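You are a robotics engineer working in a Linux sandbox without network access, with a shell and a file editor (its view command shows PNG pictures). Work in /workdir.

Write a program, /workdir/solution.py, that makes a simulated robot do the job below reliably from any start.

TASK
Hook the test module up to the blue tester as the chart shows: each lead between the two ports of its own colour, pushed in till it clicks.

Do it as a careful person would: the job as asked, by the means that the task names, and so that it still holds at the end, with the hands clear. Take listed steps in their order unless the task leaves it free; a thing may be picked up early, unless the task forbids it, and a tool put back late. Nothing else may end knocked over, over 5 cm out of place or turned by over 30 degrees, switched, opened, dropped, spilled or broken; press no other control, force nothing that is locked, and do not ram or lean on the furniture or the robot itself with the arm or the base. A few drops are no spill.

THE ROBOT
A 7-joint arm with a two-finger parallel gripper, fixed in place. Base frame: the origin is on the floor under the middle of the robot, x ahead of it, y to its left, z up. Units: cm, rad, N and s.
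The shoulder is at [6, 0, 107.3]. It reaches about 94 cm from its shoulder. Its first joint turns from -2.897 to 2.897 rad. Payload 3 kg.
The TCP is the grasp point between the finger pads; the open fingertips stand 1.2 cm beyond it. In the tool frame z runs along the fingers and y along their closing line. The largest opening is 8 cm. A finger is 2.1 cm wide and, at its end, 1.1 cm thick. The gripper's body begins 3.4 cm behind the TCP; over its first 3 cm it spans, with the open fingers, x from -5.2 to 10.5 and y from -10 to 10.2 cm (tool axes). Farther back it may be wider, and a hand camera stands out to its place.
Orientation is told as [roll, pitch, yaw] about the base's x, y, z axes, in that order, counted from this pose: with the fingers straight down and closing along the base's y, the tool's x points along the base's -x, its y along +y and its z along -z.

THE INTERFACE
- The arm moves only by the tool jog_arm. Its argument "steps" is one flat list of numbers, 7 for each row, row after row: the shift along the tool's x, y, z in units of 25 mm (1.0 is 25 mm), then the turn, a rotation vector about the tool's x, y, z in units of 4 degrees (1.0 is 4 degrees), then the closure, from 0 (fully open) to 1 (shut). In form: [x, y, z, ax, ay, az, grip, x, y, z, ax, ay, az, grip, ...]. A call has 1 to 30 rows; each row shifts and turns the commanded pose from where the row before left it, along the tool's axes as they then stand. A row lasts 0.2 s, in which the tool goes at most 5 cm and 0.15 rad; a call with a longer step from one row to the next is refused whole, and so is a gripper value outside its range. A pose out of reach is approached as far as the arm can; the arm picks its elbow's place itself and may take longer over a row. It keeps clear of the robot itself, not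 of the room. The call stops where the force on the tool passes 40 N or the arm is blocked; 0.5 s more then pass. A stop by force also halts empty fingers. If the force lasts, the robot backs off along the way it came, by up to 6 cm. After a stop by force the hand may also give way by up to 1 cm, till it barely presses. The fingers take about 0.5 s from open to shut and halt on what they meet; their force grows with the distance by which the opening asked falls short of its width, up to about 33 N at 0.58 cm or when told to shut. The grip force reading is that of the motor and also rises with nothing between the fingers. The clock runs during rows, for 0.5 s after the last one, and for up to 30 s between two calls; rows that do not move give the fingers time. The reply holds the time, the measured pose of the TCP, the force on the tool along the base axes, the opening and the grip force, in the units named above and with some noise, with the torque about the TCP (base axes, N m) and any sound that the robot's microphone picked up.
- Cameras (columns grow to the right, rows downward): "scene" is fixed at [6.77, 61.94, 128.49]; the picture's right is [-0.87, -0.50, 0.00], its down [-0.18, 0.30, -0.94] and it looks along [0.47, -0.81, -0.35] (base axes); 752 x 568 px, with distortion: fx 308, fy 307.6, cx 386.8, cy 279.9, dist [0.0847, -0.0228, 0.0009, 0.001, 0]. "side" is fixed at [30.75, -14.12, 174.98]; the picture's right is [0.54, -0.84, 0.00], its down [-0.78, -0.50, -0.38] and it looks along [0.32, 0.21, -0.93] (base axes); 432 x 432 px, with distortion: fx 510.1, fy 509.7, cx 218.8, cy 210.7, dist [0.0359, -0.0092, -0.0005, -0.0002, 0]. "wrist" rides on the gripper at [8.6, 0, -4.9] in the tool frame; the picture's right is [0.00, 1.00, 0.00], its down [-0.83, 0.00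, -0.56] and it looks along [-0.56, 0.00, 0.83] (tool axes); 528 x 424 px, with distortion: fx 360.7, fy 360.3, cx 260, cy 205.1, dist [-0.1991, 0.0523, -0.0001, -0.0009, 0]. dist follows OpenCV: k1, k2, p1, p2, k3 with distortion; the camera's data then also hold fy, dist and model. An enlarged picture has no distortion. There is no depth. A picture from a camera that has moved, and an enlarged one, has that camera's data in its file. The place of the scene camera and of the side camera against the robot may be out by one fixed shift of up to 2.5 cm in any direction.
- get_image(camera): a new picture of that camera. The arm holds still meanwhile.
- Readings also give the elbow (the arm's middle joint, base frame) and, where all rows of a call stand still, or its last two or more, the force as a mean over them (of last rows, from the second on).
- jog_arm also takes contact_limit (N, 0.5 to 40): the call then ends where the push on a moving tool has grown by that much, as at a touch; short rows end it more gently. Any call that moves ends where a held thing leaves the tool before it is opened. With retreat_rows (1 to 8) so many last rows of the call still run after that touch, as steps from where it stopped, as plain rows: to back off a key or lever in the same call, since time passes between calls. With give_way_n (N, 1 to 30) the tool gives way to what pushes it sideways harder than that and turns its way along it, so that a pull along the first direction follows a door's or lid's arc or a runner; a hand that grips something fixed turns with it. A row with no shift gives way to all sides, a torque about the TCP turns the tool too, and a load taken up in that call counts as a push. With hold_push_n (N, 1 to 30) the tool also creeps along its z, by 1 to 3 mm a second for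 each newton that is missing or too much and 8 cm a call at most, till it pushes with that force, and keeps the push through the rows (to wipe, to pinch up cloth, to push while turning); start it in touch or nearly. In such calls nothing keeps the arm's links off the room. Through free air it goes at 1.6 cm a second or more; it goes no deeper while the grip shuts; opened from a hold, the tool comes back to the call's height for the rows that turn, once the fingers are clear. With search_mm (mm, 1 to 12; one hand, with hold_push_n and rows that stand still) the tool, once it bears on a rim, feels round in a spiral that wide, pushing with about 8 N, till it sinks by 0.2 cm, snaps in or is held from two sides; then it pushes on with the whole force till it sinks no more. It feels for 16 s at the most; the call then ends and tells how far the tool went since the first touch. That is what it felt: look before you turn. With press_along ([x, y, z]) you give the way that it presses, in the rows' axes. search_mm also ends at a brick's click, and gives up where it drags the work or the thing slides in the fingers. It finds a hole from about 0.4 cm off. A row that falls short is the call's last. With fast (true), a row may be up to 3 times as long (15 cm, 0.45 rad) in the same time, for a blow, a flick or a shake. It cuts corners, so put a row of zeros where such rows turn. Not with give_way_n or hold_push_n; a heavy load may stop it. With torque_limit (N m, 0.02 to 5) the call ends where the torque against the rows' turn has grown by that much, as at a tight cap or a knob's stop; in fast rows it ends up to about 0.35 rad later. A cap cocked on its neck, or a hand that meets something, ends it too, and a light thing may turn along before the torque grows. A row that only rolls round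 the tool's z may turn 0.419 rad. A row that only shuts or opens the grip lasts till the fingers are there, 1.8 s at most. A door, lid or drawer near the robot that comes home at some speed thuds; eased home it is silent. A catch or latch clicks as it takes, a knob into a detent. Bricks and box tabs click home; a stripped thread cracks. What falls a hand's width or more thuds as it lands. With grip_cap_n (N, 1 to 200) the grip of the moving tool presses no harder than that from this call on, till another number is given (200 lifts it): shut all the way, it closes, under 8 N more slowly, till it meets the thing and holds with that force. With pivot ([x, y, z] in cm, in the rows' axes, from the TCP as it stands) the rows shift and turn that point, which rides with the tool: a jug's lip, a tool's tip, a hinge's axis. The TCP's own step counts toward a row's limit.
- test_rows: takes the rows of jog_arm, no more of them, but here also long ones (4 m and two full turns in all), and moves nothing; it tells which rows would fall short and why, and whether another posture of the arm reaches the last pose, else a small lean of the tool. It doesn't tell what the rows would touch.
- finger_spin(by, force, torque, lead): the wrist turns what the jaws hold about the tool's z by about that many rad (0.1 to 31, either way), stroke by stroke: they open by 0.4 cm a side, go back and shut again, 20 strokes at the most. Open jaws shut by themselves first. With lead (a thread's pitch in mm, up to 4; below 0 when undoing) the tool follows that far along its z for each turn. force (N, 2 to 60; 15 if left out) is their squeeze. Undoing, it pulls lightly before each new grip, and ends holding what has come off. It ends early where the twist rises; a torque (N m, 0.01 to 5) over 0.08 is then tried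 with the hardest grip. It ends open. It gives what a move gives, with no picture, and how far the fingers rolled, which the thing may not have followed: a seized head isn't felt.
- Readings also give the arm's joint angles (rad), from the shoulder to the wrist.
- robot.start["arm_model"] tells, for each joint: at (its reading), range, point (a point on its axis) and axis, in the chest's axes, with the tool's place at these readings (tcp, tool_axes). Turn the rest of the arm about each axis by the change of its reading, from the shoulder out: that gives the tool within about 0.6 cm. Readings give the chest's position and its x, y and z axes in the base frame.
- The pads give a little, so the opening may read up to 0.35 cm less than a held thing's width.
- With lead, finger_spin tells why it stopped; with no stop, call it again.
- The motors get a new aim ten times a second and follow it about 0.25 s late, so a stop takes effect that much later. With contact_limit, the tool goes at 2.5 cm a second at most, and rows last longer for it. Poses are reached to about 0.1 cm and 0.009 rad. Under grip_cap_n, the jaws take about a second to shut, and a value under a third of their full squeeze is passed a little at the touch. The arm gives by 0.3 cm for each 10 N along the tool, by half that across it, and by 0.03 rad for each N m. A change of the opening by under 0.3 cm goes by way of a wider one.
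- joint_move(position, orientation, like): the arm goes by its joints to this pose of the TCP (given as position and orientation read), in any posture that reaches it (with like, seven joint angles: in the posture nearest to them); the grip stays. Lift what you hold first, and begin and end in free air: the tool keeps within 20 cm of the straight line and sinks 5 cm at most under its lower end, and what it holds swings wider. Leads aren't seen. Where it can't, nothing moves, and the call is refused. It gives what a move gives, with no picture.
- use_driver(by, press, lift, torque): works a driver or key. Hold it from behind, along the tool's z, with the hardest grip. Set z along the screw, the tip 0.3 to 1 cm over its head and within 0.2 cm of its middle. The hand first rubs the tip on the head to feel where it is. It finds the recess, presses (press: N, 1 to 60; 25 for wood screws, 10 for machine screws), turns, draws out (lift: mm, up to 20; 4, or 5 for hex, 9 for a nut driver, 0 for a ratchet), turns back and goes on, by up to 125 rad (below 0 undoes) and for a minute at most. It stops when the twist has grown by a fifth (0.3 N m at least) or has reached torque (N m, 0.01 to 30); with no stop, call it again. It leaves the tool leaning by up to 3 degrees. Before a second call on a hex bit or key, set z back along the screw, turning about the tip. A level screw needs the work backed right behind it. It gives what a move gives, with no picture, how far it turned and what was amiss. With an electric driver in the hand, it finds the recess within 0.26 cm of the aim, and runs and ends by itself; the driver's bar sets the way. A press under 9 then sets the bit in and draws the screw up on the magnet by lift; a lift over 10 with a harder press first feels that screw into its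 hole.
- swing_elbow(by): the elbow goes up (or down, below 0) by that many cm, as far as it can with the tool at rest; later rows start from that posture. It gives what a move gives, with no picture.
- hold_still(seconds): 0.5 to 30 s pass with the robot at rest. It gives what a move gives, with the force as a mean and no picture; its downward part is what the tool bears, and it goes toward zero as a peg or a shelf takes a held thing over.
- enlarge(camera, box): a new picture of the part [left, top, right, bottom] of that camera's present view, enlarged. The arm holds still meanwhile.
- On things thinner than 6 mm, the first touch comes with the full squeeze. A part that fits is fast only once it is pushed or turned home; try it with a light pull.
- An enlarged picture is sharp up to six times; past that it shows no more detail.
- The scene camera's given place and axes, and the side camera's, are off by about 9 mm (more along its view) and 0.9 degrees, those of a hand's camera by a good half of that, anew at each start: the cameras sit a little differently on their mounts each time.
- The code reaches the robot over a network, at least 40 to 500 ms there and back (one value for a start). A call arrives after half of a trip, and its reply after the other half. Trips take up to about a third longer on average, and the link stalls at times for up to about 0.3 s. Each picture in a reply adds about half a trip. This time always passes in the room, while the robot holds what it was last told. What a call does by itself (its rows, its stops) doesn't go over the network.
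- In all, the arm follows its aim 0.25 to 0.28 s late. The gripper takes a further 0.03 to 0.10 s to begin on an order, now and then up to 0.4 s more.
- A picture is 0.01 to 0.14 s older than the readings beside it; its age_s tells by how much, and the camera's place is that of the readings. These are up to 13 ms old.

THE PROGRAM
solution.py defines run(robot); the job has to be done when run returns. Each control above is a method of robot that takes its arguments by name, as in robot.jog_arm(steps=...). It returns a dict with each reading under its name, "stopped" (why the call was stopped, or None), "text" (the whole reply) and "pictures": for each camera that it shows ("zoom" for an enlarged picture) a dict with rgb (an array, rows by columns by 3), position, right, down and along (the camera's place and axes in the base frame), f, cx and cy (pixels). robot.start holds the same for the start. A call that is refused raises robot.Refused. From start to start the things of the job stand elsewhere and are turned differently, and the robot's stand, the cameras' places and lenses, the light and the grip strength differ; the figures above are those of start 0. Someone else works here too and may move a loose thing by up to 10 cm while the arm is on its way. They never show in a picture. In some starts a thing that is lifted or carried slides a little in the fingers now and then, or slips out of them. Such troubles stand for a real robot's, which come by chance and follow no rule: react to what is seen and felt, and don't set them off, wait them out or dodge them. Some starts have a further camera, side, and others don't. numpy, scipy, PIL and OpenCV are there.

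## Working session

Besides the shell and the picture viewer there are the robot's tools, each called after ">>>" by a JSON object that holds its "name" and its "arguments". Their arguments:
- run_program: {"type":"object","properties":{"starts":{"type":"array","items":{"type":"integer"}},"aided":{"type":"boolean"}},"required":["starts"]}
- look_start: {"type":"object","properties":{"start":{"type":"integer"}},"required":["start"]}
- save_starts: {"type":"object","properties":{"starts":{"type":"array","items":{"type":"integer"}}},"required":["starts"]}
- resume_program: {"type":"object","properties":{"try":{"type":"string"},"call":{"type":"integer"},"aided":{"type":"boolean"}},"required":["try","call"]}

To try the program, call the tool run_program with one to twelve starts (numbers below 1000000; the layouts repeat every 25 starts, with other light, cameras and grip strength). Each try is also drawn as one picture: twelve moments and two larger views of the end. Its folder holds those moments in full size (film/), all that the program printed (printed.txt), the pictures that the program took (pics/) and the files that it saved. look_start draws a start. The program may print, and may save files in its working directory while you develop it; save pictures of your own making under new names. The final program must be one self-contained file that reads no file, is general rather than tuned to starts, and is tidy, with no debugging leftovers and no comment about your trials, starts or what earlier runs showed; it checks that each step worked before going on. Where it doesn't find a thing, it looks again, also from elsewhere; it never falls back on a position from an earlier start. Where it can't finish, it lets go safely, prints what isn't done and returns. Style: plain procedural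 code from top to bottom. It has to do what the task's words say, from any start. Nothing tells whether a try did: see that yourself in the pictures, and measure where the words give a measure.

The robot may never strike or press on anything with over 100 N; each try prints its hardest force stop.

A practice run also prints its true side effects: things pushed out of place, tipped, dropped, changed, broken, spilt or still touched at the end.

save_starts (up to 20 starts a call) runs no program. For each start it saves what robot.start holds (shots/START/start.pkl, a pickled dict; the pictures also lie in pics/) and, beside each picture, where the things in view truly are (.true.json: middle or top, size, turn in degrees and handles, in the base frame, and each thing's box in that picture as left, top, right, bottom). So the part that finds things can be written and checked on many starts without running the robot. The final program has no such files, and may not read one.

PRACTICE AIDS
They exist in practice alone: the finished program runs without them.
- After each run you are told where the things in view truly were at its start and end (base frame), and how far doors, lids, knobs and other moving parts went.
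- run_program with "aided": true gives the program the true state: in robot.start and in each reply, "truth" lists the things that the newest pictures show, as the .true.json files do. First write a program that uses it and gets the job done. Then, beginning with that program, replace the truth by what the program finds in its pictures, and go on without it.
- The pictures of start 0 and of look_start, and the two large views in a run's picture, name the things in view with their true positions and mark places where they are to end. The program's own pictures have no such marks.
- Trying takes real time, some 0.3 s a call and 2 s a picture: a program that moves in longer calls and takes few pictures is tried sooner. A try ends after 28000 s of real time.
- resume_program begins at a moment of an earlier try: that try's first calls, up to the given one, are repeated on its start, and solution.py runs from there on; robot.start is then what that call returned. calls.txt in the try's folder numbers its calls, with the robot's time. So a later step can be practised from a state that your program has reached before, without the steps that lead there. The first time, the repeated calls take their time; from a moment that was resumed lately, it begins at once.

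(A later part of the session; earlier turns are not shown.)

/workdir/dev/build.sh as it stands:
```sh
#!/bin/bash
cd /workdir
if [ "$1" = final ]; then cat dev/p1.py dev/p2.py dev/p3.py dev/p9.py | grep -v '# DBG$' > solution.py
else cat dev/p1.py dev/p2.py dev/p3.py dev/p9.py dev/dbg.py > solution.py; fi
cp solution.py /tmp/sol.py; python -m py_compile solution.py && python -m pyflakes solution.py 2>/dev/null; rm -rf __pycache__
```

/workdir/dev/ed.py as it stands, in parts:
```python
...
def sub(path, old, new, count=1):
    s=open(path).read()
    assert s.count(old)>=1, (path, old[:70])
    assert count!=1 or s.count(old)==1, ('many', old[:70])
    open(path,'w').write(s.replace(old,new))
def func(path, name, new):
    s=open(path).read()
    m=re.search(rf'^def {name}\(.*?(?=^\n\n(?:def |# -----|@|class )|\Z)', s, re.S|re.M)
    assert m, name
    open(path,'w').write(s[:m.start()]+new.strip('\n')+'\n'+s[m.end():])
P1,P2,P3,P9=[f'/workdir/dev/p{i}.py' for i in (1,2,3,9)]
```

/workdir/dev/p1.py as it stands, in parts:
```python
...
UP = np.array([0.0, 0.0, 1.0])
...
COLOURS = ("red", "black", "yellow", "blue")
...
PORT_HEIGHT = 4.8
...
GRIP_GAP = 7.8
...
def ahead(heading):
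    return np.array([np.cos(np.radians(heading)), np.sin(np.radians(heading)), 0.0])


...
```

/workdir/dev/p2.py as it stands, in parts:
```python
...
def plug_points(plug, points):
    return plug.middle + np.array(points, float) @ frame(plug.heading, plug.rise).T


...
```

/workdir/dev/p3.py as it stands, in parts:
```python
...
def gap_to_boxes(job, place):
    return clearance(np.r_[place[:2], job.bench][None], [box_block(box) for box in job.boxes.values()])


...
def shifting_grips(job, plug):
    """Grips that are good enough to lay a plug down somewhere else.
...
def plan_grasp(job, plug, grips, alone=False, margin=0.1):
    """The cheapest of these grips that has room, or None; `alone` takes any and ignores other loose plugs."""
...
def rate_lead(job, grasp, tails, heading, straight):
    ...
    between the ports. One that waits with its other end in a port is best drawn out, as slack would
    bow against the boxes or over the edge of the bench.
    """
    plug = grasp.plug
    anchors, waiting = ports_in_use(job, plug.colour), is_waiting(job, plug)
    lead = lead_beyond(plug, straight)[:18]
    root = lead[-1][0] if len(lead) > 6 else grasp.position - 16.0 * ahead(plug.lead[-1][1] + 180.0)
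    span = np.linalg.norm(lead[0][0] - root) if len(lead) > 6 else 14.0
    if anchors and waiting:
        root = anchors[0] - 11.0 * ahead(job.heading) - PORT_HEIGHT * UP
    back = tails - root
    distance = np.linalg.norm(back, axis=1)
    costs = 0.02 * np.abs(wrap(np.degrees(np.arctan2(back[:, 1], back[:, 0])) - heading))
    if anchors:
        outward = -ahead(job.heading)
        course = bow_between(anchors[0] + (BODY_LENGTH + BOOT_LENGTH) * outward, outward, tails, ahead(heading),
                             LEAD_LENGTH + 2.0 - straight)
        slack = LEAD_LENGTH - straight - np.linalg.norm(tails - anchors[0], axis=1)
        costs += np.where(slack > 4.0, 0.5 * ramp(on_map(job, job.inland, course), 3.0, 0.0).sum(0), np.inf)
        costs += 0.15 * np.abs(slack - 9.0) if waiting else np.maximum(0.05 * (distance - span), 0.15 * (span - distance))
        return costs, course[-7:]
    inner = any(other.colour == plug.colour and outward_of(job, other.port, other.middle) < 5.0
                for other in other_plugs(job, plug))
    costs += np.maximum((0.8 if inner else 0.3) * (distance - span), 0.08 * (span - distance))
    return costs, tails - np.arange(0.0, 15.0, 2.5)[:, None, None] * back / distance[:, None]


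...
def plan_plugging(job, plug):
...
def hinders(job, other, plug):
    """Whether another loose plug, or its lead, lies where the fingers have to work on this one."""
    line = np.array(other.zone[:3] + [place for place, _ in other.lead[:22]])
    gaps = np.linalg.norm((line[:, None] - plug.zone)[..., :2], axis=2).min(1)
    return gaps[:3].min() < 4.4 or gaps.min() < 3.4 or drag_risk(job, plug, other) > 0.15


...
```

```bash
cd /workdir; sed -n 481,943p dev/p3.py
```

```text
    joints, poses = job.joints.copy(), []
    start, turn, jacobian = arm_pose(job, joints)
    for _ in range(int(job.bench + height - job.tcp[2]) // 2):
        joints[[0, 1, 3]] += np.linalg.lstsq(jacobian[:3, [0, 1, 3]], 2.0 * UP - 0.8 * ahead(job.heading), rcond=None)[0]
        position, axes, jacobian = arm_pose(job, joints)
        poses.append((job.tcp + position - start, axes @ turn.T @ job.axes))
    follow(job, poses, contact_limit=10.0)


def let_go(job, opening):
    set_opening(job, opening)
    go(job, job.aim[0] + 2.5 * UP, job.aim[1], step=1.5)
    rise_clear(job)


def is_holding(job, grasp):
    body, lead = 2 * BODY_RADIUS[grasp.plug.colour], 2 * LEAD_RADIUS[grasp.plug.colour]
    least, most = dict(body=(body - 0.32, body + (0.04 if grasp.grip.square else 0.16)),
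                       boot=(0.06, 0.95), lead=(0.06, lead + 0.1))[grasp.grip.part]
    return least < job.reply["opening"] < most


def hover(job, position, axes, opening):
    """Bring the hand high over a pose.

    The arm first goes far enough out for the upper arm to lean forward, as it would else twist
    into a joint's stop on the way down; there the hand is turned less far if the wrist demands it.
    """
    for out, turn in itertools.product(np.arange(0.0, 33.0, 4.0), (0.0, 15.0, -15.0, 30.0, -30.0)):
        pose = (position + 21.0 * UP + out * ahead(bearing_of(position)), frame(turn) @ axes)
        joints = posture_for(job, *pose)
        same_side = abs(wrist_angle(*pose) - wrist_angle(position, axes)) < 90.0
        if joints is not None and joints[1] > 0.12 and same_side:
            arrived = travel(job, *pose)
            job.grip = 1.0 - opening / 8.0
            return arrived and go(job, position + HOVER_HEIGHT * UP, axes)
    return False


def close_in(job, grasp):
    """Look at a plug twice on the way down to it; returns the grasp planned anew, or None if it is gone."""
    rough = plug = grasp.plug
    grips = [grip for grip in grasp.grips if abs(wrap(grip.turn - grasp.grip.turn)) < 20.0]
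    views = []
    for height, slack in ((9.0, (2.0, 2.0, 0.05, 20.0, 1.0)), (4.0, (2.0, 2.0, 0.15, 20.0, 5.0))):
        job.grip = 1.0 - grasp.opening / 8.0
        if not go(job, grasp.position + height * UP, grasp.axes, step=1.0, contact_limit=10.0):
            print('  touch on the way down', (job.tcp - grasp.position).round(2), job.reply['wrist_force'])  # DBG
            return None
        views.append(photograph(job))
        guess = make_plug(plug.colour, np.r_[plug.middle[:2], rough.middle[2]], plug.heading)
        plug = fit_plug(job, views, guess, slack)
        print(f'  look q{plug.quality:.2f} d{((plug.middle-rough.middle)@frame(plug.heading)).round(2)} h{plug.heading-rough.heading:.1f} r{plug.rise:.1f}')  # DBG
        if len(views) == 2 and abs(plug.middle[2] - rough.middle[2]) < 0.17 and abs(plug.rise) < 6.0:
            plug = fit_plug(job, views, guess, (2.0, 2.0, 0.01, 20.0, 0.05))
        plug.port, plug.covered, plug.lead, plug.ready = rough.port, rough.covered, rough.lead, rough.ready
        grasp = plan_grasp(job, plug, grips, margin=-0.12) if plug.quality > 0.45 else None
        if grasp is None:
            return None
    return grasp


def take_hold(job, grasp):
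    """Come down on a plug or its lead and shut the fingers; returns the grasp as made, or None."""
    if not hover(job, grasp.position, grasp.axes, grasp.opening):
        return None
    if grasp.grip.part != "lead":
        grasp = close_in(job, grasp)
    if grasp is None:
        return None
    if abs(job.reply["opening"] - grasp.opening) > 0.2:
        set_opening(job, grasp.opening)
    above = grasp.position + 2.4 * UP
    if not go(job, above, grasp.axes, step=1.0, contact_limit=8.0):
        print('  early touch', (job.tcp - grasp.position).round(2), job.reply['wrist_force'])  # DBG
        return None
    trim(job, above, grasp.axes)
    if go(job, job.aim[0] - 2.4 * UP, job.aim[1], step=0.4, contact_limit=5.0):
        trim(job, grasp.position, grasp.axes, 0.14)
    elif job.tcp[2] > grasp.position[2] + (0.4 if grasp.grip.part == "body" else 0.25):
        print('  touch', (job.tcp - grasp.position).round(2), job.reply['wrist_force'], grasp.grip.turn, grasp.grip.tilt, grasp.opening)  # DBG
        return None
    set_opening(job, 0.0)
    print(f'  grip {job.reply["opening"]} {((job.tcp-grasp.position)@frame(grasp.plug.heading)).round(2)} F{job.reply["wrist_force"]} c{grasp.cost:.1f} {grasp.grip.part}{grasp.grip.behind:.0f} turn {grasp.grip.turn} tilt {grasp.grip.tilt} op {grasp.opening} cov {grasp.plug.covered}')  # DBG
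    if not is_holding(job, grasp):
        set_opening(job, grasp.opening)
        return None
    return grasp


def pick_up(job, plan):
    """Take hold as planned and note how the plug sits in the hand; a pose that fails is remembered."""
    grasp = take_hold(job, plan)
    if grasp is None:
        job.failed.append((plan.position, plan.axes))
        return None
    plug = grasp.plug
    grasp.held = job.axes.T @ (plug.middle - job.tcp) * [1.0, 0.0, 1.0]
    grasp.tilt = np.degrees(np.arcsin(-job.axes[2, 0])) - plug.rise
    grasp.plug_axes = job.axes.T @ frame(grasp.heading, plug.rise)
    return grasp


def carry(job, grasp, stations):
    """Lift a held plug and take it through poses, or as much higher as the boxes demand; returns whether it got there."""
    points = hand_points(2.0)
    if grasp.grip.part == "body":
        corners = np.array(list(itertools.product(*zip(*plug_block(grasp.plug)[2:]))))
        points = np.vstack([points, grasp.held + corners @ grasp.plug_axes.T])
    backward = -job.aim[1] @ grasp.plug_axes[:, 0]
    if grasp.plug.covered:
        grasp.plug.covered = False
        drawn_back = job.aim[0] + 5.0 * backward + 0.4 * UP
        if way_is_clear(job, [job.aim, (drawn_back, job.aim[1])], points, 0.2):
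            go(job, drawn_back, job.aim[1], step=1.0, contact_limit=4.0)
    height = min([job.bench + 9.0] + [position[2] for position, _ in stations[-1:]])
    for higher, slack in itertools.product((0.0, 2.0, 5.0, 8.0, 11.0), (1.5, 0.0)):
        lifted = (np.r_[(job.aim[0] + slack * backward)[:2], height], job.aim[1])
        poses = [(position + higher * UP, axes) for position, axes in [lifted] + stations]
        if way_is_clear(job, poses, points) and way_is_clear(job, [job.aim, poses[0]], points, 0.1):
            break
    arrived = follow(job, poses, step=2.0, contact_limit=4.0)
    if not arrived and not job.reply["stopped"] and job.tcp[2] > poses[0][0][2] - 1.0:
        print('  carry again', job.tcp.round(), str(job.reply["stopped"])[:60])  # DBG
        take_reading(job, job.robot.swing_elbow(by=25.0))
        arrived = follow(job, poses[-1:], step=2.0, contact_limit=4.0)
    print(f'  carry h{higher} {arrived} {str(job.reply["stopped"])[:60]} {job.reply["opening"]} F{job.reply["wrist_force"]} q{job.joints.round(1)}')  # DBG
    return arrived and is_holding(job, grasp)


def shows_passenger(job, view, grasp):
    """Whether another lead has come up with the held plug: it then runs towards the fingers and
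    looks far too thick to be lying on the bench."""
    plug = grasp.plug
    height, width = view.bench.shape
    window = np.zeros((height, width), np.uint8)
    window[int(0.4 * height):int(0.66 * height), int(0.25 * width):int(0.75 * width)] = 1
    corners = 1.1 * np.array(list(itertools.product(*zip(*plug_block(plug)[2:]))))
    pixels = project(view, job.mount, view.tcp + (grasp.held + corners @ grasp.plug_axes.T) @ view.tool.T)
    cv2.fillConvexPoly(window, cv2.convexHull(pixels.astype(np.int32)), 0)
    window &= open_bench(job, view)
    for colour in {other.colour for other in job.plugs} - {plug.colour}:
        radius = cv2.distanceTransform(window * (view.maps[colour] > 0.5), cv2.DIST_L2, 5)
        rows = np.arange(height)
        place, lines = sight_lines(view, job.mount, np.c_[radius.argmax(1), rows])
        depth = (place[2] - job.bench) / np.maximum(-lines[:, 2], 0.1)
        thick = (radius.max(1) > 4.5) & (radius.max(1) * depth / view.lens[0, 0] > 2.0 * LEAD_RADIUS[colour])
        for other in other_plugs(job, plug):
            thick &= np.linalg.norm(np.cross(other.middle - place, lines), axis=1) > 2.4 * np.linalg.norm(lines, axis=1)
        if thick.sum(): print(f'  passenger? {colour} {thick.sum()} t{job.reply["time"]}')  # DBG
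        if thick.sum() > 0.1 * height:
            return True
    return False


def lay_down(job, grasp, rest=None):
    """Lay a held plug on the bench, at a planned place or else where it was picked up."""
    origin = SimpleNamespace(position=grasp.position + 0.15 * UP, over=grasp.position + 7.0 * UP, axes=grasp.axes)
    low = origin.position[2]
    for place in filter(None, (rest, origin)):
        if is_holding(job, grasp) and carry(job, grasp, [(place.over, place.axes)]):
            follow(job, [(place.over, place.axes), (place.position, place.axes)], step=0.5, contact_limit=4.0)
            break
    else:
        if job.reply["opening"] > 0.06:
            go(job, np.r_[job.aim[0][:2], low], job.aim[1], step=0.5, contact_limit=4.0)
    let_go(job, job.reply["opening"] + 1.6)


def shift(job, grasp):
    """Move a plug to a place where it can be gripped well."""
    grasp = pick_up(job, grasp)
    if grasp:
        rest = plan_rest(job, grasp)
        note(job, 'rest', rest)  # DBG
        lay_down(job, grasp, rest)


def rake(job, stroke):
    """Draw a lead away from a box with the shut fingers."""
    start, axes = stroke.poses[0]
    job.failed.append((start, axes))
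    if not hover(job, start, axes, 0.0):
        return
    trim(job, start + HOVER_HEIGHT * UP, axes)
    go(job, job.aim[0] - HOVER_HEIGHT * UP, job.aim[1], step=0.5, contact_limit=5.0)
    print('  rake down', ((job.tcp - start)@frame(job.heading)).round(2), bool(job.reply['stopped']), round(np.degrees(np.arcsin(-axes[2,0]))), (stroke.poses[-1][0]-start).round(0))  # DBG
    if job.tcp[2] < start[2] + 0.7:
        follow(job, stroke.poses[1:], step=0.5, contact_limit=6.0)
        print('  rake end', ((job.tcp - stroke.poses[-1][0])@frame(job.heading)).round(2), bool(job.reply['stopped']), job.reply['wrist_force'])  # DBG
    go(job, job.aim[0] - 0.4 * stroke.way * (np.linalg.norm(job.tcp - start) > 2.0) + 1.5 * UP, job.aim[1])


def push_home(job, port, home, pin):
    """Push the held plug in, little by little, until it clicks; returns whether it did.

    While the pin may still stand on the rim the push is kept light, as a hard one would slide the box.
    """
    way = ahead(job.boxes[port[0]].heading)

    def short():
        return (home - job.tcp) @ way

    def press(limit):
        while not job.snaps and -1.2 < short() < pin:
            push = -np.dot(job.reply["wrist_force"], way)
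            if push > (limit if short() < 0.75 * pin else 5.0) or not go(job, job.aim[0] + 0.15 * way, job.aim[1]):
                break
            print(f' {short():.2f}:{-np.dot(job.reply["wrist_force"], way):.0f}', end='')  # DBG

    job.snaps = 0
    go(job, job.aim[0] + (short() - 0.5) * way, job.aim[1], step=0.3, contact_limit=8.0)
    print(f'  push {bool(job.reply["stopped"])} {short():.2f}:{-np.dot(job.reply["wrist_force"], way):.0f}', end='')  # DBG
    press(20.0)
    if not job.snaps and short() > -0.6:
        print(f' M{(np.array(job.reply["moment"])@frame(heading_of(way))).round(2)}', end='')  # DBG
        send_rows(job, [[0, 0, 0, 0, 0, 0, job.grip]] * 4, hold_push_n=12.0, search_mm=4.0,
                  press_along=(job.axes.T @ way).tolist())
        job.aim = (job.tcp, job.axes)
        print(f'  search {((job.tcp-home)@frame(heading_of(way))).round(2)} op {job.reply["opening"]}', end='')  # DBG
        press(26.0)
    print(' snaps', job.snaps)  # DBG
    job.vain_pushes[port] += not job.snaps
    if not job.snaps or short() < -0.35:
        job.nudged.add(port[0])
    return job.snaps > 0


def leave_port(job, box, colour):
    way = ahead(box.heading)
    away = -job.axes[:, 2] + (job.axes[:, 2] @ way - 0.1) * way
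    set_opening(job, 2 * BODY_RADIUS[colour] + 1.0)
    off = job.aim[0] + 3.5 * away / np.linalg.norm(away)
    follow(job, [(off, job.aim[1]), (off + 7.0 * UP - 5.0 * way, hand_axes(box.heading, UPRIGHT))], step=1.5, contact_limit=10.0)
    rise_clear(job)


def plug_in(job, grasp):
    """Pick a plug up and push it into its port; if that fails, lay it down again."""
    grasp = pick_up(job, grasp)
    if grasp is None:
        return
    plug, box = grasp.plug, job.boxes[grasp.plug.port[0]]
    if not carry(job, grasp, []) or job.tries[plug_in, plug.port] < 5 and shows_passenger(job, photograph(job), grasp):
        print('  PUT BACK')  # DBG
        job.failed.append((grasp.position, grasp.axes))
        lay_down(job, grasp)
        return
    pin = PIN_LENGTH[plug.colour]
    seating = plan_seating(job, plug.port, grasp.tilt, grasp.held)
    if seating.lean or seating.room < .6: print(f'  seating lean {seating.lean} room {seating.room:.2f}')  # DBG
    ready = seating.position - (pin + 0.9) * ahead(box.heading)
    over = np.r_[ready[:2], job.bench + 9.0]
    stations = [(plan_detour(job, plug, over), hand_axes(box.heading, UPRIGHT)), (over, seating.axes)]
    if carry(job, grasp, stations) and go(job, ready, seating.axes, step=0.5, contact_limit=6.0):
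        trim(job, ready, seating.axes, 0.05)
        if is_holding(job, grasp) and push_home(job, plug.port, seating.position, pin):
            job.seated.add(plug.port)
            job.tries = collections.Counter({move: count / 2 for move, count in job.tries.items()})
            leave_port(job, box, plug.colour)
            return
        go(job, ready, seating.axes, step=0.5)
    print('  failed at', ((job.tcp-ready)@frame(box.heading)).round(2), str(job.reply['stopped'])[:80], job.reply['opening'])  # DBG
    lay_down(job, grasp)


def push_again(job, kind, plug):
    """Grip a plug that stands out of its port and push it home."""
    box = job.boxes[kind]
    seating = min((plan_seating(job, (kind, plug.colour), tilt, nominal_hold(plug.colour, tilt, behind))
                   for _, tilt, behind in port_grips(kind)), key=lambda seating: seating.cost)
    position = seating.position + plug.middle - seated_plug(job, kind, plug.colour).middle
    above = position + 3.0 * np.cross(ahead(box.heading), seating.axes[:, 1])
    rise_clear(job)
    if hover(job, above - 4.0 * UP, seating.axes, 2 * BODY_RADIUS[plug.colour] + 1.4):
        if follow(job, [(above, seating.axes), (position, seating.axes)], step=0.5, contact_limit=5.0):
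            trim(job, position, seating.axes)
            set_opening(job, 0.0)
            push_home(job, (kind, plug.colour), seating.position, 9.0)
        leave_port(job, box, plug.colour)


# ---------------------------------------------------------------- the job

def assign_boxes(job):
    """Send the end of a lead that lies more to the left to the box on the left."""
    left = leftward(job.heading)
    kinds = sorted(job.boxes, key=lambda kind: -job.boxes[kind].middle @ left)
    for colour in COLOURS:
        ends = sorted((plug for plug in job.plugs if plug.colour == colour), key=lambda plug: -plug.middle @ left)
        free = [kind for kind in kinds if (kind, colour) not in job.seated]
        if len(ends) < len(free) and ends and (plug_points(ends[0], [12.0, 0.0, 0.0]) - job.centre) @ left < 0:
            free.reverse()
        for plug, kind in zip(ends, free):
            plug.port = (kind, colour)


def size_up_plugs(job):
    """Note for each loose plug its lead, whether the boxes leave room to grip it, and the places that this needs."""
    for plug in job.plugs:
        plug.lead = trace_lead(job, plug)
        plug.ready = plug.seen and plan_grasp(job, plug, plugging_grips(job, plug), alone=True) is not None
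        plug.zone = [*plug_points(plug, [[x, 0.0, 0.0] for x in (1.7, 0.0, -1.7)]), plug.lead[0][0]]
        if not plug.ready:
            plug.zone += [place for place, _ in plug.lead[1:7]]
            plug.zone += [place - max(0.0, GRIP_GAP - gap_to_boxes(job, place)) * ahead(job.heading) for place in plug.zone]


def survey(job):
    """Photograph the bench until every loose plug is found; stand-ins take the place of those that are not."""
    rise_clear(job)
    views = []
    for opening, stations in ((8.0, ((10, 21, 0, -12, 44), (10, -21, 0, -12, 44))),
                              (0.0, ((5, 0, 0, -12, 40),)),
                              (0.0, ((5, 38, 0, -15, 42), (5, -38, 0, -15, 42))),
                              (8.0, ((14, 16, 50, -10, 34), (14, -16, -50, -10, 34)))):
        if abs(job.reply["opening"] - opening) > 0.5:
            set_opening(job, opening)
        stations = sorted(stations, key=lambda station: -station[1] * ((job.tcp - job.centre) @ leftward(job.heading)))
        for back, left, turn, tilt, distance in stations:
            target = job.centre - back * ahead(job.heading) + left * leftward(job.heading)
            view = look_at(job, target, job.heading + turn, tilt, distance, travel)
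            if view:
                views.append(view)
                for kind in BOX_KINDS:
                    if update_box(job, find_box(view, job.mount, kind), 0.6):
                        measure_boxes(job, [kind])
                for port in job.seated: port_is_empty(job, view, port) and print('  EMPTY', port)  # DBG
                job.seated = {port for port in job.seated if not port_is_empty(job, view, port)}
        if views and read_bench(job, views):
            break
    if not views:
        raise GiveUp("the bench could not be looked at")
    for colour in COLOURS:
        if sum(plug.colour == colour for plug in job.plugs) + len(ports_in_use(job, colour)) < 2:
            job.plugs += filter(None, [guess_plug(job, colour)])
    assign_boxes(job)
    size_up_plugs(job)


def check_ports(job):
    """Look at each row of ports and note which hold a plug; returns the plugs that are not home."""
    standing_out = []
    for kind, box in job.boxes.items():
        rise_clear(job)
        unseen, looks = list(COLOURS), 0
        for left, tilt, distance in ((0, -27, 28), (0, -14, 27), (7, -5, 26), (-7, -5, 26), (0, 8, 26)):
            target = box.middle + left * leftward(box.heading) - 1.5 * ahead(box.heading)
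            view = look_at(job, target, box.heading, tilt, distance, travel) if unseen else None
            if view is None:
                continue
            looks += 1
            for colour in list(unseen):
                home = seated_plug(job, kind, colour)
                plug = fit_plug(job, [view], home, (1.0, 0.1, 0.1, 1.0, 1.0))
                out = (home.middle - plug.middle) @ ahead(box.heading)
                print(f'  check {kind[0]}-{colour} q{plug.quality:.2f} out {out:.2f}', end='')  # DBG
                if port_is_empty(job, view, (kind, colour)):
                    unseen.remove(colour)
                    job.seated.discard((kind, colour))
                elif plug.quality > 0.4:
                    unseen.remove(colour)
                    if out > 0.3:
                        standing_out.append((kind, plug))
        print()  # DBG
        if not looks:
            raise GiveUp(f"the ports of the {kind} could not be looked at")
    return standing_out


def hinders(job, other, plug):
    """Whether another loose plug, or its lead, lies where the fingers have to work on this one."""
    line = np.array(other.zone[:3] + [place for place, _ in other.lead[:22]])
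    gaps = np.linalg.norm((line[:, None] - plug.zone)[..., :2], axis=2).min(1)
    return gaps[:3].min() < 4.4 or gaps.min() < 3.4 or drag_risk(job, plug, other) > 0.15


def would_be_shut_in(job, other, port):
    """Whether a lead in this port would hang over a loose plug, or bar the way to one that is hard to grip."""
    place = port_place(job.boxes[port[0]], port[1])
    below = -9.0 < outward_of(job, port, other.middle) < 4.0 and np.linalg.norm(other.middle - place) < 20.0
    hard = [other.middle] + [point for point, _ in other.lead[:14 * (gap_to_boxes(job, other.middle) < GRIP_GAP)]]
    return below or not other.ready and np.linalg.norm(hard - place, axis=1).min() < 17.0


def cost_without(job, plug, other):
    """What plugging one in would still cost, up to a limit, with another loose plug and its lead out of the way."""
    cleared = copy.copy(job)
    cleared.plugs = [kept for kept in job.plugs if kept is not other]
    cleared.others_lying = {plug.colour: np.max([job.map[colour] for colour in COLOURS
                                                 if colour not in (plug.colour, other.colour)], axis=0)}
    bare = copy.copy(plug)
    bare.covered = False
    grasp = plan_plugging(cleared, bare)
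    return min(grasp.cost if grasp else np.inf, 5.0)


def may_go_before(job, plug, other):
    """Whether a plug can be put in ahead of its turn without making it harder for the one whose turn it is."""
    if other.port == PORT_ORDER[0] or not other.ready or outward_of(job, plug.port, other.middle) < 5.0:
        return False
    later = copy.copy(job)
    later.seated = job.seated | {plug.port}
    _, tilt, behind = port_grips(other.port[0])[0]
    held = nominal_hold(other.colour, tilt, behind)
    return plan_seating(later, other.port, tilt, held).cost < plan_seating(job, other.port, tilt, held).cost + 0.3


def list_moves(job, plug):
    """The moves that help a plug on its way, as (rank, action, plug moved); a lower rank goes first.

    A plug goes into its port when its turn has come. If that is awkward, it or a plug in its way is moved first.
    One that has to wait with a slack lead from a port is laid out well at once, while there is room to do so.
    """
    earlier = [port for port in PORT_ORDER[:PORT_ORDER.index(plug.port)] if port not in job.seated]
    rank = sum(10.0 if must_wait(plug.port, port) else 2.0 for port in earlier)
    others = other_plugs(job, plug)
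    shut_in = [other for other in others if would_be_shut_in(job, other, plug.port)]
    moves, movers = [], [(rank + 1.5, other) for other in shut_in]
    if plug.ready:
        rank += 9.0 * bool(shut_in)
        passed = sum(must_wait(plug.port, other.port) and may_go_before(job, plug, other) for other in others)
        moves.append((rank - 6.0 * passed, plug_in, plug))
    for anchor in ports_in_use(job, plug.colour) * is_waiting(job, plug):
        span = np.linalg.norm(plug.middle - anchor)
        if span < 39.0 and not plug.ready:
            rank = -3.0
        elif span < 29.0:
            moves.append((-1.5, shift, plug))
    movers.append((rank + 2.0 * plug.ready, plug))
    movers += [(rank + 1.5 + (cost_without(job, plug, other) if plug.ready and rank < 10.0 else 0.0), other)
               for other in others if hinders(job, other, plug)]
    movers += [(level + 3.0, second) for level, mover in movers if mover is not plug
               for second in other_plugs(job, mover) if second is not plug and hinders(job, second, mover)]
    for level, mover in movers:
        in_the_open = mover.ready or gap_to_boxes(job, mover.middle) > GRIP_GAP + 2.0
        moves += [(level, shift, mover), (level + 0.5 + 3.5 * in_the_open, rake, mover)]
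    if gap_to_edge(job, plug.middle) < 4.0:
        moves.append((-4.0, shift, plug))
    return moves


def weariness(job, action, port):
    """How much a move falls in rank for having been tried; a push or two without a click do not count."""
    tries = max(0.0, job.tries[action, port] - min(job.vain_pushes[port], 2) * (action is plug_in))
    return tries * (1.5 + 0.5 * tries)


def next_move(job):
    """The most pressing move that can be made, as (action, plan), or None."""
    planners = {plug_in: plan_plugging, shift: plan_shift, rake: plan_rake}
    moves = [(rank + weariness(job, action, mover.port), action, mover)
             for plug in job.plugs for rank, action, mover in list_moves(job, plug)]
    best, best_rank, planned = None, np.inf, set()
    for rank, action, plug in sorted(moves, key=lambda move: move[0]):
        if rank < best_rank and (action, plug.port) not in planned:
            planned.add((action, plug.port))
            plan = planners[action](job, plug)
            print(f'   {action.__name__[:2]} {plug.port[0][0]}-{plug.colour} {rank:.1f}+{plan.cost if plan else np.inf:.1f}', end='')  # DBG
            if plan and rank + plan.cost < best_rank:
                best, best_rank = (action, plan), rank + plan.cost
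    print()  # DBG
    return best
```

```bash
cd /workdir; cat /tmp/g.py; cat /tmp/ed.py; cat dev/util.py; cat /tmp/rr.py; cat /tmp/pair.py; cat dev/strip.py; ls runs | tail -40
```

```text
import sys,time; sys.path.insert(0,'dev'); sys.path.insert(0,'/tmp')
from util import *; import sol as S; from sol import *
ims=[]
L=[a.split(':') for a in sys.argv[1:]]
for d,step in L:
    d='runs/'+d.replace('-','_start'); job=load_state(S,d,int(step)); t=time.time()
    m=next_move(job); im=S.drawmap(job); H,W=job.map['red'].shape
    px=lambda p:(lambda a:(int(W-1-a[0]-60),int(H-1-a[1]-30)))(map_cells(job,p))
    if m:
        a,g=m; print(d[5:],step,a.__name__,g.plug.port,f'{time.time()-t:.1f}s',end=' ')
        ps=[(g.position,g.axes)] if hasattr(g,'position') else []
        if hasattr(g,'grip'): print(g.grip.part,round(g.grip.behind),g.grip.turn,g.grip.tilt,g.opening,end='')
        print()
        if a is shift:
            r=plan_rest(job,g); ps.append((r.position,r.axes)); cv2.arrowedLine(im,px(r.middle-2.8*ahead(r.heading)),px(r.middle+2.8*ahead(r.heading)),(255,0,255),3,tipLength=.3)
        ps+=getattr(g,'poses',[])[::2]
        for k,(p,ax) in enumerate(ps):
            cv2.line(im,px(p-10*ax[:,1]),px(p+10*ax[:,1]),(255,255,0) if k==0 else (200,200,200),1); cv2.line(im,px(p),px(p+8*ax[:,0]),(255,255,0) if k==0 else (200,200,200),1)
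        cv2.putText(im,a.__name__,(5,60),0,.8,(255,255,255),2)
    im=cv2.resize(im[:320,30:730],None,fx=.8,fy=.8,interpolation=cv2.INTER_AREA); cv2.putText(im,d[5:]+' '+step+' '+(a.__name__ if m else ''),(5,20),0,.6,(255,255,255),1); ims.append(im)
while len(ims)%3: ims.append(ims[0]*0)
cv2.imwrite('/tmp/m.png',np.vstack([np.hstack(ims[j:j+3]) for j in range(0,len(ims),3)]))
import re
def sub(path, old, new, count=1):
    s=open(path).read()
    assert s.count(old)>=1, (path, old[:70])
    assert count!=1 or s.count(old)==1, ('many', old[:70])
    open(path,'w').write(s.replace(old,new))
def func(path, name, new):
    s=open(path).read()
    m=re.search(rf'^def {name}\(.*?(?=^\n\n(?:def |# -----|@|class )|\Z)', s, re.S|re.M)
    assert m, name
    open(path,'w').write(s[:m.start()]+new.strip('\n')+'\n'+s[m.end():])
P1,P2,P3,P9=[f'/workdir/dev/p{i}.py' for i in (1,2,3,9)]
import json,pickle,glob,cv2,numpy as np
def load(f):
    p=json.load(open(f[:-4]+'.json')); p={k:(np.array(v) if isinstance(v,list) else v) for k,v in p.items()}
    p['rgb']=cv2.imread(f)[:,:,::-1].copy(); return p
def start(i): return pickle.load(open(f'/workdir/shots/{i}/start.pkl','rb'))
def loadview(S,job,f,opening=8.0):
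    p=load(f); v=S.develop(p)
    A=np.stack([[0,1,0],[-.827,0,-.562],[-.562,0,.827]],1); v.tool=v.axes@A.T; v.tcp=v.place-v.tool@np.array([8.6,0,-4.9]); v.opening=opening; v.file=f
    return v
def truth(i):
    th={}
    for f in glob.glob(f'/workdir/shots/{i%25}/pics/*true.json'):
        for t in json.load(open(f))['things']: th[(t['name'],tuple(t['centre']))]=t
    return list(th.values())
def drawmap(S,job,extra=()):
    m=job.map; im=np.zeros(m['red'].shape+(3,))
    for k,c in dict(bench=(90,130,90),red=(0,0,255),yellow=(0,230,230),blue=(255,100,0)).items(): im+=m[k][...,None]*np.array(c)
    im+=((m['seen']==0)*70)[...,None]; im+=m['black'][...,None]*np.array([120,0,120]); im=np.clip(im,0,255).astype(np.uint8)
    for p in job.plugs:
        a=S.map_cells(job,S.plug_points(p,[[-1.7,-1,0],[1.7,-1,0],[3,0,0],[1.7,1,0],[-1.7,1,0]])); cv2.polylines(im,[a.round().astype(np.int32)],True,(255,255,255),1)
        for q,h in S.trace_lead(job,p,25): cv2.circle(im,tuple(S.map_cells(job,q).round().astype(int)),1,(255,255,255),-1)
    return im[::-1,::-1].copy()
def load_state(S,d,step):
    import gzip,collections,types
    i=int(d.rstrip('/').split('start')[1]); job=S.new_job(types.SimpleNamespace(start=start(i%25)))
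    st=pickle.load(gzip.open(f'{d}/state{step:02d}.pkl.gz')); job.mount=st['mount']; job.boxes=st['boxes']; job.seated=st['seated']; job.plugs=st['plugs']; S.set_station(job)
    f=lambda m:{k:(v/255 if k!='seen' else v).astype(np.float32) for k,v in m.items()}
    job.map=f(st['map']); job.others_hanging=f(st['hang']); job.inland=st['inland'].astype(np.float32)
    job.others_lying={c:np.max([job.map[o] for o in S.COLOURS if o!=c],axis=0) for c in S.COLOURS}
    job.tries=collections.Counter({(getattr(S,k[0],None),)+k[1:]:v for k,v in st['tries'].items()})
    job.failed=st.get('failed',[])
    for q in job.plugs: q.seen=getattr(q,'seen',True)
    S.assign_boxes(job); S.size_up_plugs(job)
    return job
def pics(d):
    import os
    fs=sorted((f for f in glob.glob(d+'/pics/*_wrist.png') if not os.path.basename(f).startswith('000')),key=lambda f:int(os.path.basename(f).split('_')[0]))
    ts=[float(l.split()[1]) for l in open(d+'/calls.txt') if l.split()[3]=='get_image']
    assert len(fs)==len(ts),(len(fs),len(ts))
    return list(zip(ts,fs))
import sys,time; sys.path.insert(0,'dev'); sys.path.insert(0,'/tmp')
from util import *; import sol as S; from sol import *
ims=[]
for a in sys.argv[1:]:
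    d,step,who=a.split(':'); job=load_state(S,'runs/'+d.replace('-','_start'),int(step)); im=S.drawmap(job); H,W=job.map['red'].shape
    px=lambda p:(lambda a:(int(W-1-a[0]-60),int(H-1-a[1]-30)))(map_cells(job,p))
    p=[p for p in job.plugs if p.port[0][0]+p.colour[:3]==who][0]
    g=plan_shift(job,p); allr=rate_rests(job,g); print(a,g.grip,round(g.cost,1), 'best unconstrained',round(allr[0][0],1))
    cr=map_crowding(job,p)[::-1,::-1][30:400,60:820]; im=np.clip(im+cr[...,None]*np.array([60,0,60]),0,255).astype(np.uint8)
    orig=S.rate_rests; shown=[]
    for k in range(7):
        S.rate_rests=lambda job,g:[r for r in allr if all(np.linalg.norm(r[1]-s.middle)>5 or abs(r[2]-s.heading)>50 for s in shown)]
        r=S.plan_rest(job,g)
        if not r: break
        shown.append(r); cv2.arrowedLine(im,px(r.middle-2.8*ahead(r.heading)),px(r.middle+2.8*ahead(r.heading)),(255,0,255),2,tipLength=.3); cv2.putText(im,f'{r.cost:.1f}',px(r.middle),0,.5,(255,255,255),1)
    S.rate_rests=orig
    im=im[30:300,110:750].copy(); cv2.putText(im,a,(3,16),0,.55,(255,255,255),1); ims.append(im)
while len(ims)%3: ims.append(ims[0]*0)
cv2.imwrite('/tmp/m.png',np.vstack([np.hstack(ims[j:j+3]) for j in range(0,len(ims),3)]))
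import sys,cv2,numpy as np
ims=[]
for a in sys.argv[1:]:
    d,st=a.split(':'); 
    for s in st.split(','):
        im=cv2.imread(f"runs/{d.replace('-','_start')}/map{int(s):02d}.png")[30:300,60:700].copy()
        cv2.putText(im,f'{d}:{s}',(3,16),0,.55,(255,255,255),1,cv2.LINE_AA); ims.append(im)
while len(ims)%3: ims.append(ims[0]*0)
cv2.imwrite('/tmp/m.png',np.vstack([np.hstack(ims[j:j+3]) for j in range(0,len(ims),3)]))
"""dev/strip.py RUN... : all maps of several runs, small, labelled with the move made"""
import cv2,numpy as np,glob,sys,re
ims=[]
for a in sys.argv[1:]:
    a,_,rng=a.partition(':'); lo,hi=map(int,rng.split('-')) if rng else (0,99)
    d=sorted(glob.glob(f'/workdir/runs/*_start{a}/log.txt'))[-1][:-8]
    mv={int(m[1]):f'{m[2][:2]} {m[3][0]}-{m[4]}' for m in re.finditer(r'^(\d+) (\w+) (\w+) (\w+)',open(d+'/log.txt').read(),re.M)}
    for f in sorted(glob.glob(d+'/map*.png')):
        i=int(f[-6:-4])
        if not lo<=i<=hi: continue
        im=cv2.resize(cv2.imread(f)[20:330,30:740],None,fx=.45,fy=.45,interpolation=cv2.INTER_AREA)
        cv2.putText(im,f'{a}:{i} {mv.get(i,"")}',(3,13),0,.45,(255,255,255),1,cv2.LINE_AA); ims.append(im)
while len(ims)%6: ims.append(ims[0]*0)
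cv2.imwrite('/tmp/m.png',np.vstack([np.hstack(ims[j:j+6]) for j in range(0,len(ims),6)]))
019_start313
019_start314
019_start316
020_start401
020_start404
020_start410
020_start411
020_start417
020_start418
020_start419
020_start420
020_start421
020_start422
020_start423
020_start424
021_start501
021_start502
021_start505
021_start506
021_start508
021_start509
021_start510
021_start511
021_start512
021_start513
021_start515
021_start516
022_start516
023_start600
023_start601
023_start602
023_start605
023_start606
023_start609
023_start610
023_start611
023_start612
023_start613
023_start615
023_start616
```

```bash
cd /workdir; python dev/strip.py 609:0-23
```

```text
(no output)
```

View /tmp/m.png

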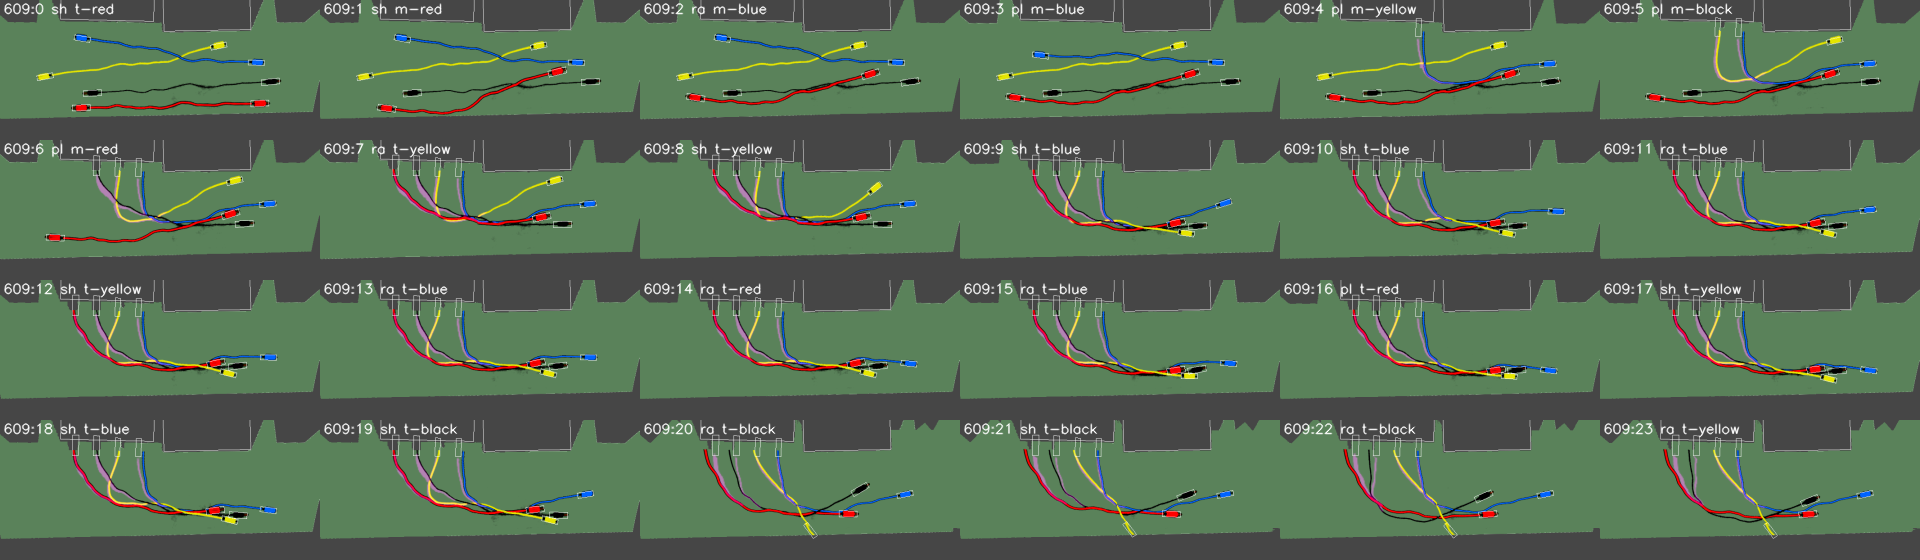

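```bash
cd /workdir; cat > /tmp/e7.py <<'EOF'
import sys; sys.path.insert(0,'/tmp')
from ed import *
func(P3,'cost_without','''
def cost_without(job, plug, others):
    """What plugging one in would still cost with these other loose plugs and their leads out of the way."""
    cleared = copy.copy(job)
    cleared.plugs = [kept for kept in job.plugs if kept.port not in {other.port for other in others}]
    left = [job.map[colour] for colour in COLOURS if colour not in {other.colour for other in [plug] + others}]
    cleared.others_lying = {plug.colour: np.max(left + [np.zeros_like(job.inland)], axis=0)}
    bare = copy.copy(plug)
    bare.covered = False
    grasp = plan_plugging(cleared, bare)
    return grasp.cost if grasp else np.inf
''')
sub(P3,'''    movers += [(rank + 1.5 + (cost_without(job, plug, other) if plug.ready and rank < 10.0 else 0.0), other)
               for other in others if hinders(job, other, plug)]
''','''    in_the_way = [other for other in others if hinders(job, other, plug)]
    if plug.ready and rank < 10.0 and in_the_way:
        clearing_all = min(cost_without(job, plug, in_the_way) + 2.0 * (len(in_the_way) - 1), 8.0)
        movers += [(rank + 1.5 + min(cost_without(job, plug, [other]), clearing_all), other) for other in in_the_way]
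    else:
        movers += [(rank + 1.5, other) for other in in_the_way]
''')
sub(P3,'''    hard = [other.middle] + [point for point, _ in other.lead[:14 * (gap_to_boxes(job, other.middle) < GRIP_GAP)]]
''','''    hard = [other.middle] + [point for point, _ in other.lead[:0 if other.movable else 14]]
''')
sub(P3,'''        plug.zone = [*plug_points(plug''','''        plug.movable = plug.ready or gap_to_boxes(job, plug.middle) > GRIP_GAP or plan_grasp(
            job, plug, [grip for grip in shifting_grips(job, plug) if grip.part == "body"], alone=True) is not None
        plug.zone = [*plug_points(plug''')
sub(P3,'''    if anchors and waiting:
        root = anchors[0] - 11.0 * ahead(job.heading) - PORT_HEIGHT * UP
    back = tails - root
''','''    direct = root + np.linspace(1.0, 0.2, 6)[:, None, None] * (tails - root)
    if anchors and waiting:
        root = anchors[0] - 11.0 * ahead(job.heading) - PORT_HEIGHT * UP
    back = tails - root
''')
sub(P3,'''        return costs, course[-7:]
''','''        return costs, np.vstack([course[-7:], direct])
''')
EOF
python /tmp/e7.py; dev/build.sh; python /tmp/g.py 023-609:7 023-609:8 023-609:9 023-609:10 023-609:12 023-609:17 023-609:19 023-609:20 023-609:23; grep -A3 '^2[0-9] ' runs/023_start609/log.txt | cut -c1-250 | head -60
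```

```text
   sh t-yellow 1.5+5.7   ra t-yellow 2.0+1.2
023_start609 7 rake ('tester', 'yellow') 0.9s 
   pl t-red 0.0+2.2   sh t-red 2.1+2.7
023_start609 8 plug_in ('tester', 'red') 1.4s body 1 0 30.0 3.8
   pl t-red 0.0+17.7   sh t-red 2.1+17.7   pl t-black 4.0+8.2   sh t-black 5.5+8.7   sh t-blue 5.5+6.0   ra t-red 6.0+9.1   sh t-yellow 7.5+4.3   ra t-black 9.5+5.3   ra t-blue 9.5+1.1
023_start609 9 rake ('tester', 'blue') 3.3s 
   pl t-red 0.0+20.8   sh t-red 2.1+20.7   pl t-black 4.0+10.3   sh t-black 5.5+10.4   ra t-red 6.0+8.1   sh t-yellow 7.5+4.4   sh t-blue 7.5+1.2
023_start609 10 shift ('tester', 'blue') 3.1s body 0 0 4.0 3.5
   pl t-red 0.0+20.6   sh t-red 2.1+20.4   pl t-black 4.0+12.4   sh t-black 5.5+11.8   ra t-red 6.0+8.0   sh t-yellow 7.5+4.8   ra t-black 9.5+6.3   sh t-blue 10.5+7.4   ra t-yellow 11.5+5.5   ra t-blue 11.5+1.3
023_start609 12 shift ('tester', 'yellow') 3.6s body 0 210 4.0 5.0
   pl t-red 2.0+18.4   sh t-red 2.1+17.8   pl t-black 4.0+inf   sh t-black 6.6+10.6   ra t-red 8.0+13.3   ra t-black 10.6+15.5   sh t-yellow 11.6+3.7   sh t-blue 11.6+7.8   ra t-yellow 12.6+10.9   pl t-blue 14.0+7.9
023_start609 17 shift ('tester', 'yellow') 2.8s body 0 210 4.0 4.1
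   pl t-red 2.0+18.0   sh t-red 2.1+17.3   pl t-black 4.0+inf   sh t-black 6.6+9.4   ra t-red 8.0+13.7   ra t-black 10.6+14.8   ra t-yellow 12.6+10.8   pl t-blue 14.0+7.3   sh t-blue 15.6+8.5   sh t-yellow 15.6+3.3
023_start609 19 shift ('tester', 'black') 3.0s body -1 15 4.0 4.4
   sh t-red -1.4+9.5   sh t-black 0.5+4.8   pl t-red 2.0+8.9   ra t-black 2.5+1.9   ra t-yellow 3.0+4.6   pl t-black 4.0+4.0
023_start609 20 rake ('tester', 'black') 1.1s 
   sh t-red -1.4+11.6   pl t-red 2.0+11.5   ra t-yellow 3.0+4.9   sh t-black 3.5+7.4   pl t-black 4.0+inf   ra t-red 4.5+10.8   sh t-yellow 5.0+4.7   ra t-black 7.5+4.6
023_start609 23 rake ('tester', 'yellow') 1.7s 
20 rake tester black t 1076.5 3 / 4
  rake down [0.13 0.11 0.06] False 5 [ 1. -3.  0.]
  rake end [0.05 0.06 0.05] False [0.5, -0.6, 1.1]
   sh t-red -1.4+9.5   sh t-black 0.5+4.5   pl t-red 2.0+9.3   ra t-yellow 3.0+4.9   pl t-black 4.0+4.1   ra t-red 4.5+6.0   ra t-black 4.5+3.5   sh t-yellow 5.0+6.8
21 shift tester black t 1131.8 3 / 4
  look q0.94 d[ 0.06 -0.03 -0.  ] h1.0 r-0.1
  look q0.95 d[ 0.13 -0.   -0.01] h1.1 r-2.5
  grip 1.95 [ 0.08  0.01 -0.03] F[0.1, 0.7, -0.4] c4.2 body0 turn 0 tilt 4.0 op 3.8 cov False
--
22 rake tester black t 1203.8 3 / 4
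  rake down [0.05 0.04 0.07] False 5 [ 1. -3.  0.]
  rake end [0.08 0.01 0.08] False [-0.5, -0.4, 0.3]
   sh t-red -1.4+11.4   pl t-red 2.0+11.5   ra t-yellow 3.0+4.9   sh t-black 3.5+7.1   pl t-black 4.0+inf   ra t-red 4.5+10.8   sh t-yellow 5.0+4.7   ra t-black 7.5+4.6
23 rake tester yellow t 1257.1 3 / 4
  rake down [ 0.05 -0.    0.04] False 5 [-3. -1.  0.]
  rake end [-0.04 -0.02 -0.01] False [0.1, 0.4, 0.5]
   sh t-red -1.4+11.2   pl t-red 2.0+inf   sh t-black 3.5+6.6   pl t-black 4.0+inf   ra t-red 4.5+11.0   sh t-yellow 5.0+5.9   ra t-yellow 6.0+5.0   ra t-black 7.5+5.5
24 shift tester red t 1314.6 3 / 4
  look q1.00 d[-0.  0. -0.] h-0.1 r-0.0
  look q1.00 d[ 0.01 -0.01  0.  ] h-0.1 r-0.4
  grip 1.92 [0.02 0.01 0.01] F[-0.8, -0.3, 0.5] c10.3 body0 turn 0 tilt 4.0 op 2.9 cov False
--
25 shift tester red t 1389.1 3 / 4
  look q1.00 d[-0.01 -0.03 -0.  ] h0.2 r-0.1
  look q1.00 d[ 0.02 -0.02  0.01] h0.2 r-2.9
  grip 1.93 [-0.04  0.07  0.01] F[-0.5, 0.5, 0.6] c6.6 body1 turn 0 tilt 27.0 op 2.9 cov False
--
26 rake tester red t 1463.5 3 / 4
  rake down [ 0.08 -0.05  0.09] False 5 [ 1. -3.  0.]
  rake end [ 0.12 -0.13  0.06] False [1.0, -0.6, -0.7]
   pl t-red 2.0+7.1   sh t-black 3.5+9.4   sh t-red 3.7+7.5   sh t-yellow 5.0+6.6   ra t-yellow 6.0+3.8   ra t-red 7.5+3.5   ra t-black 7.5+3.6
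27 plug_in tester red t 1517.2 3 / 4
  look q1.00 d[-0.02  0.04 -0.  ] h0.1 r-0.1
  look q1.00 d[ 0.03  0.03 -0.01] h0.1 r-1.4
  grip 1.9 [-0.05 -0.02  0.01] F[-0.6, -0.6, 0.1] c0.1 body1 turn 0 tilt 30.0 op 3.8 cov False
--
28 plug_in tester black t 1610.9 2 / 3
  look q0.93 d[ 0.1   0.02 -0.01] h-0.6 r-0.2
  look q0.95 d[ 0.13  0.01 -0.02] h-0.3 r-1.9
  grip 1.94 [-0.06 -0.02 -0.03] F[0.1, 0.0, -0.9] c0.7 body1 turn 0 tilt 30.0 op 3.8 cov False
--
29 plug_in tester blue t 1704.2 1 / 2
  look q1.00 d[-0.04 -0.01 -0.01] h-0.3 r-0.1
  look q1.00 d[ 0.15 -0.01 -0.08] h-0.4 r-2.8
  grip 1.56 [-0.05 -0.06 -0.03] F[0.3, 0.1, -0.5] c0.0 body1 turn 0 tilt 30.0 op 3.5 cov False
```

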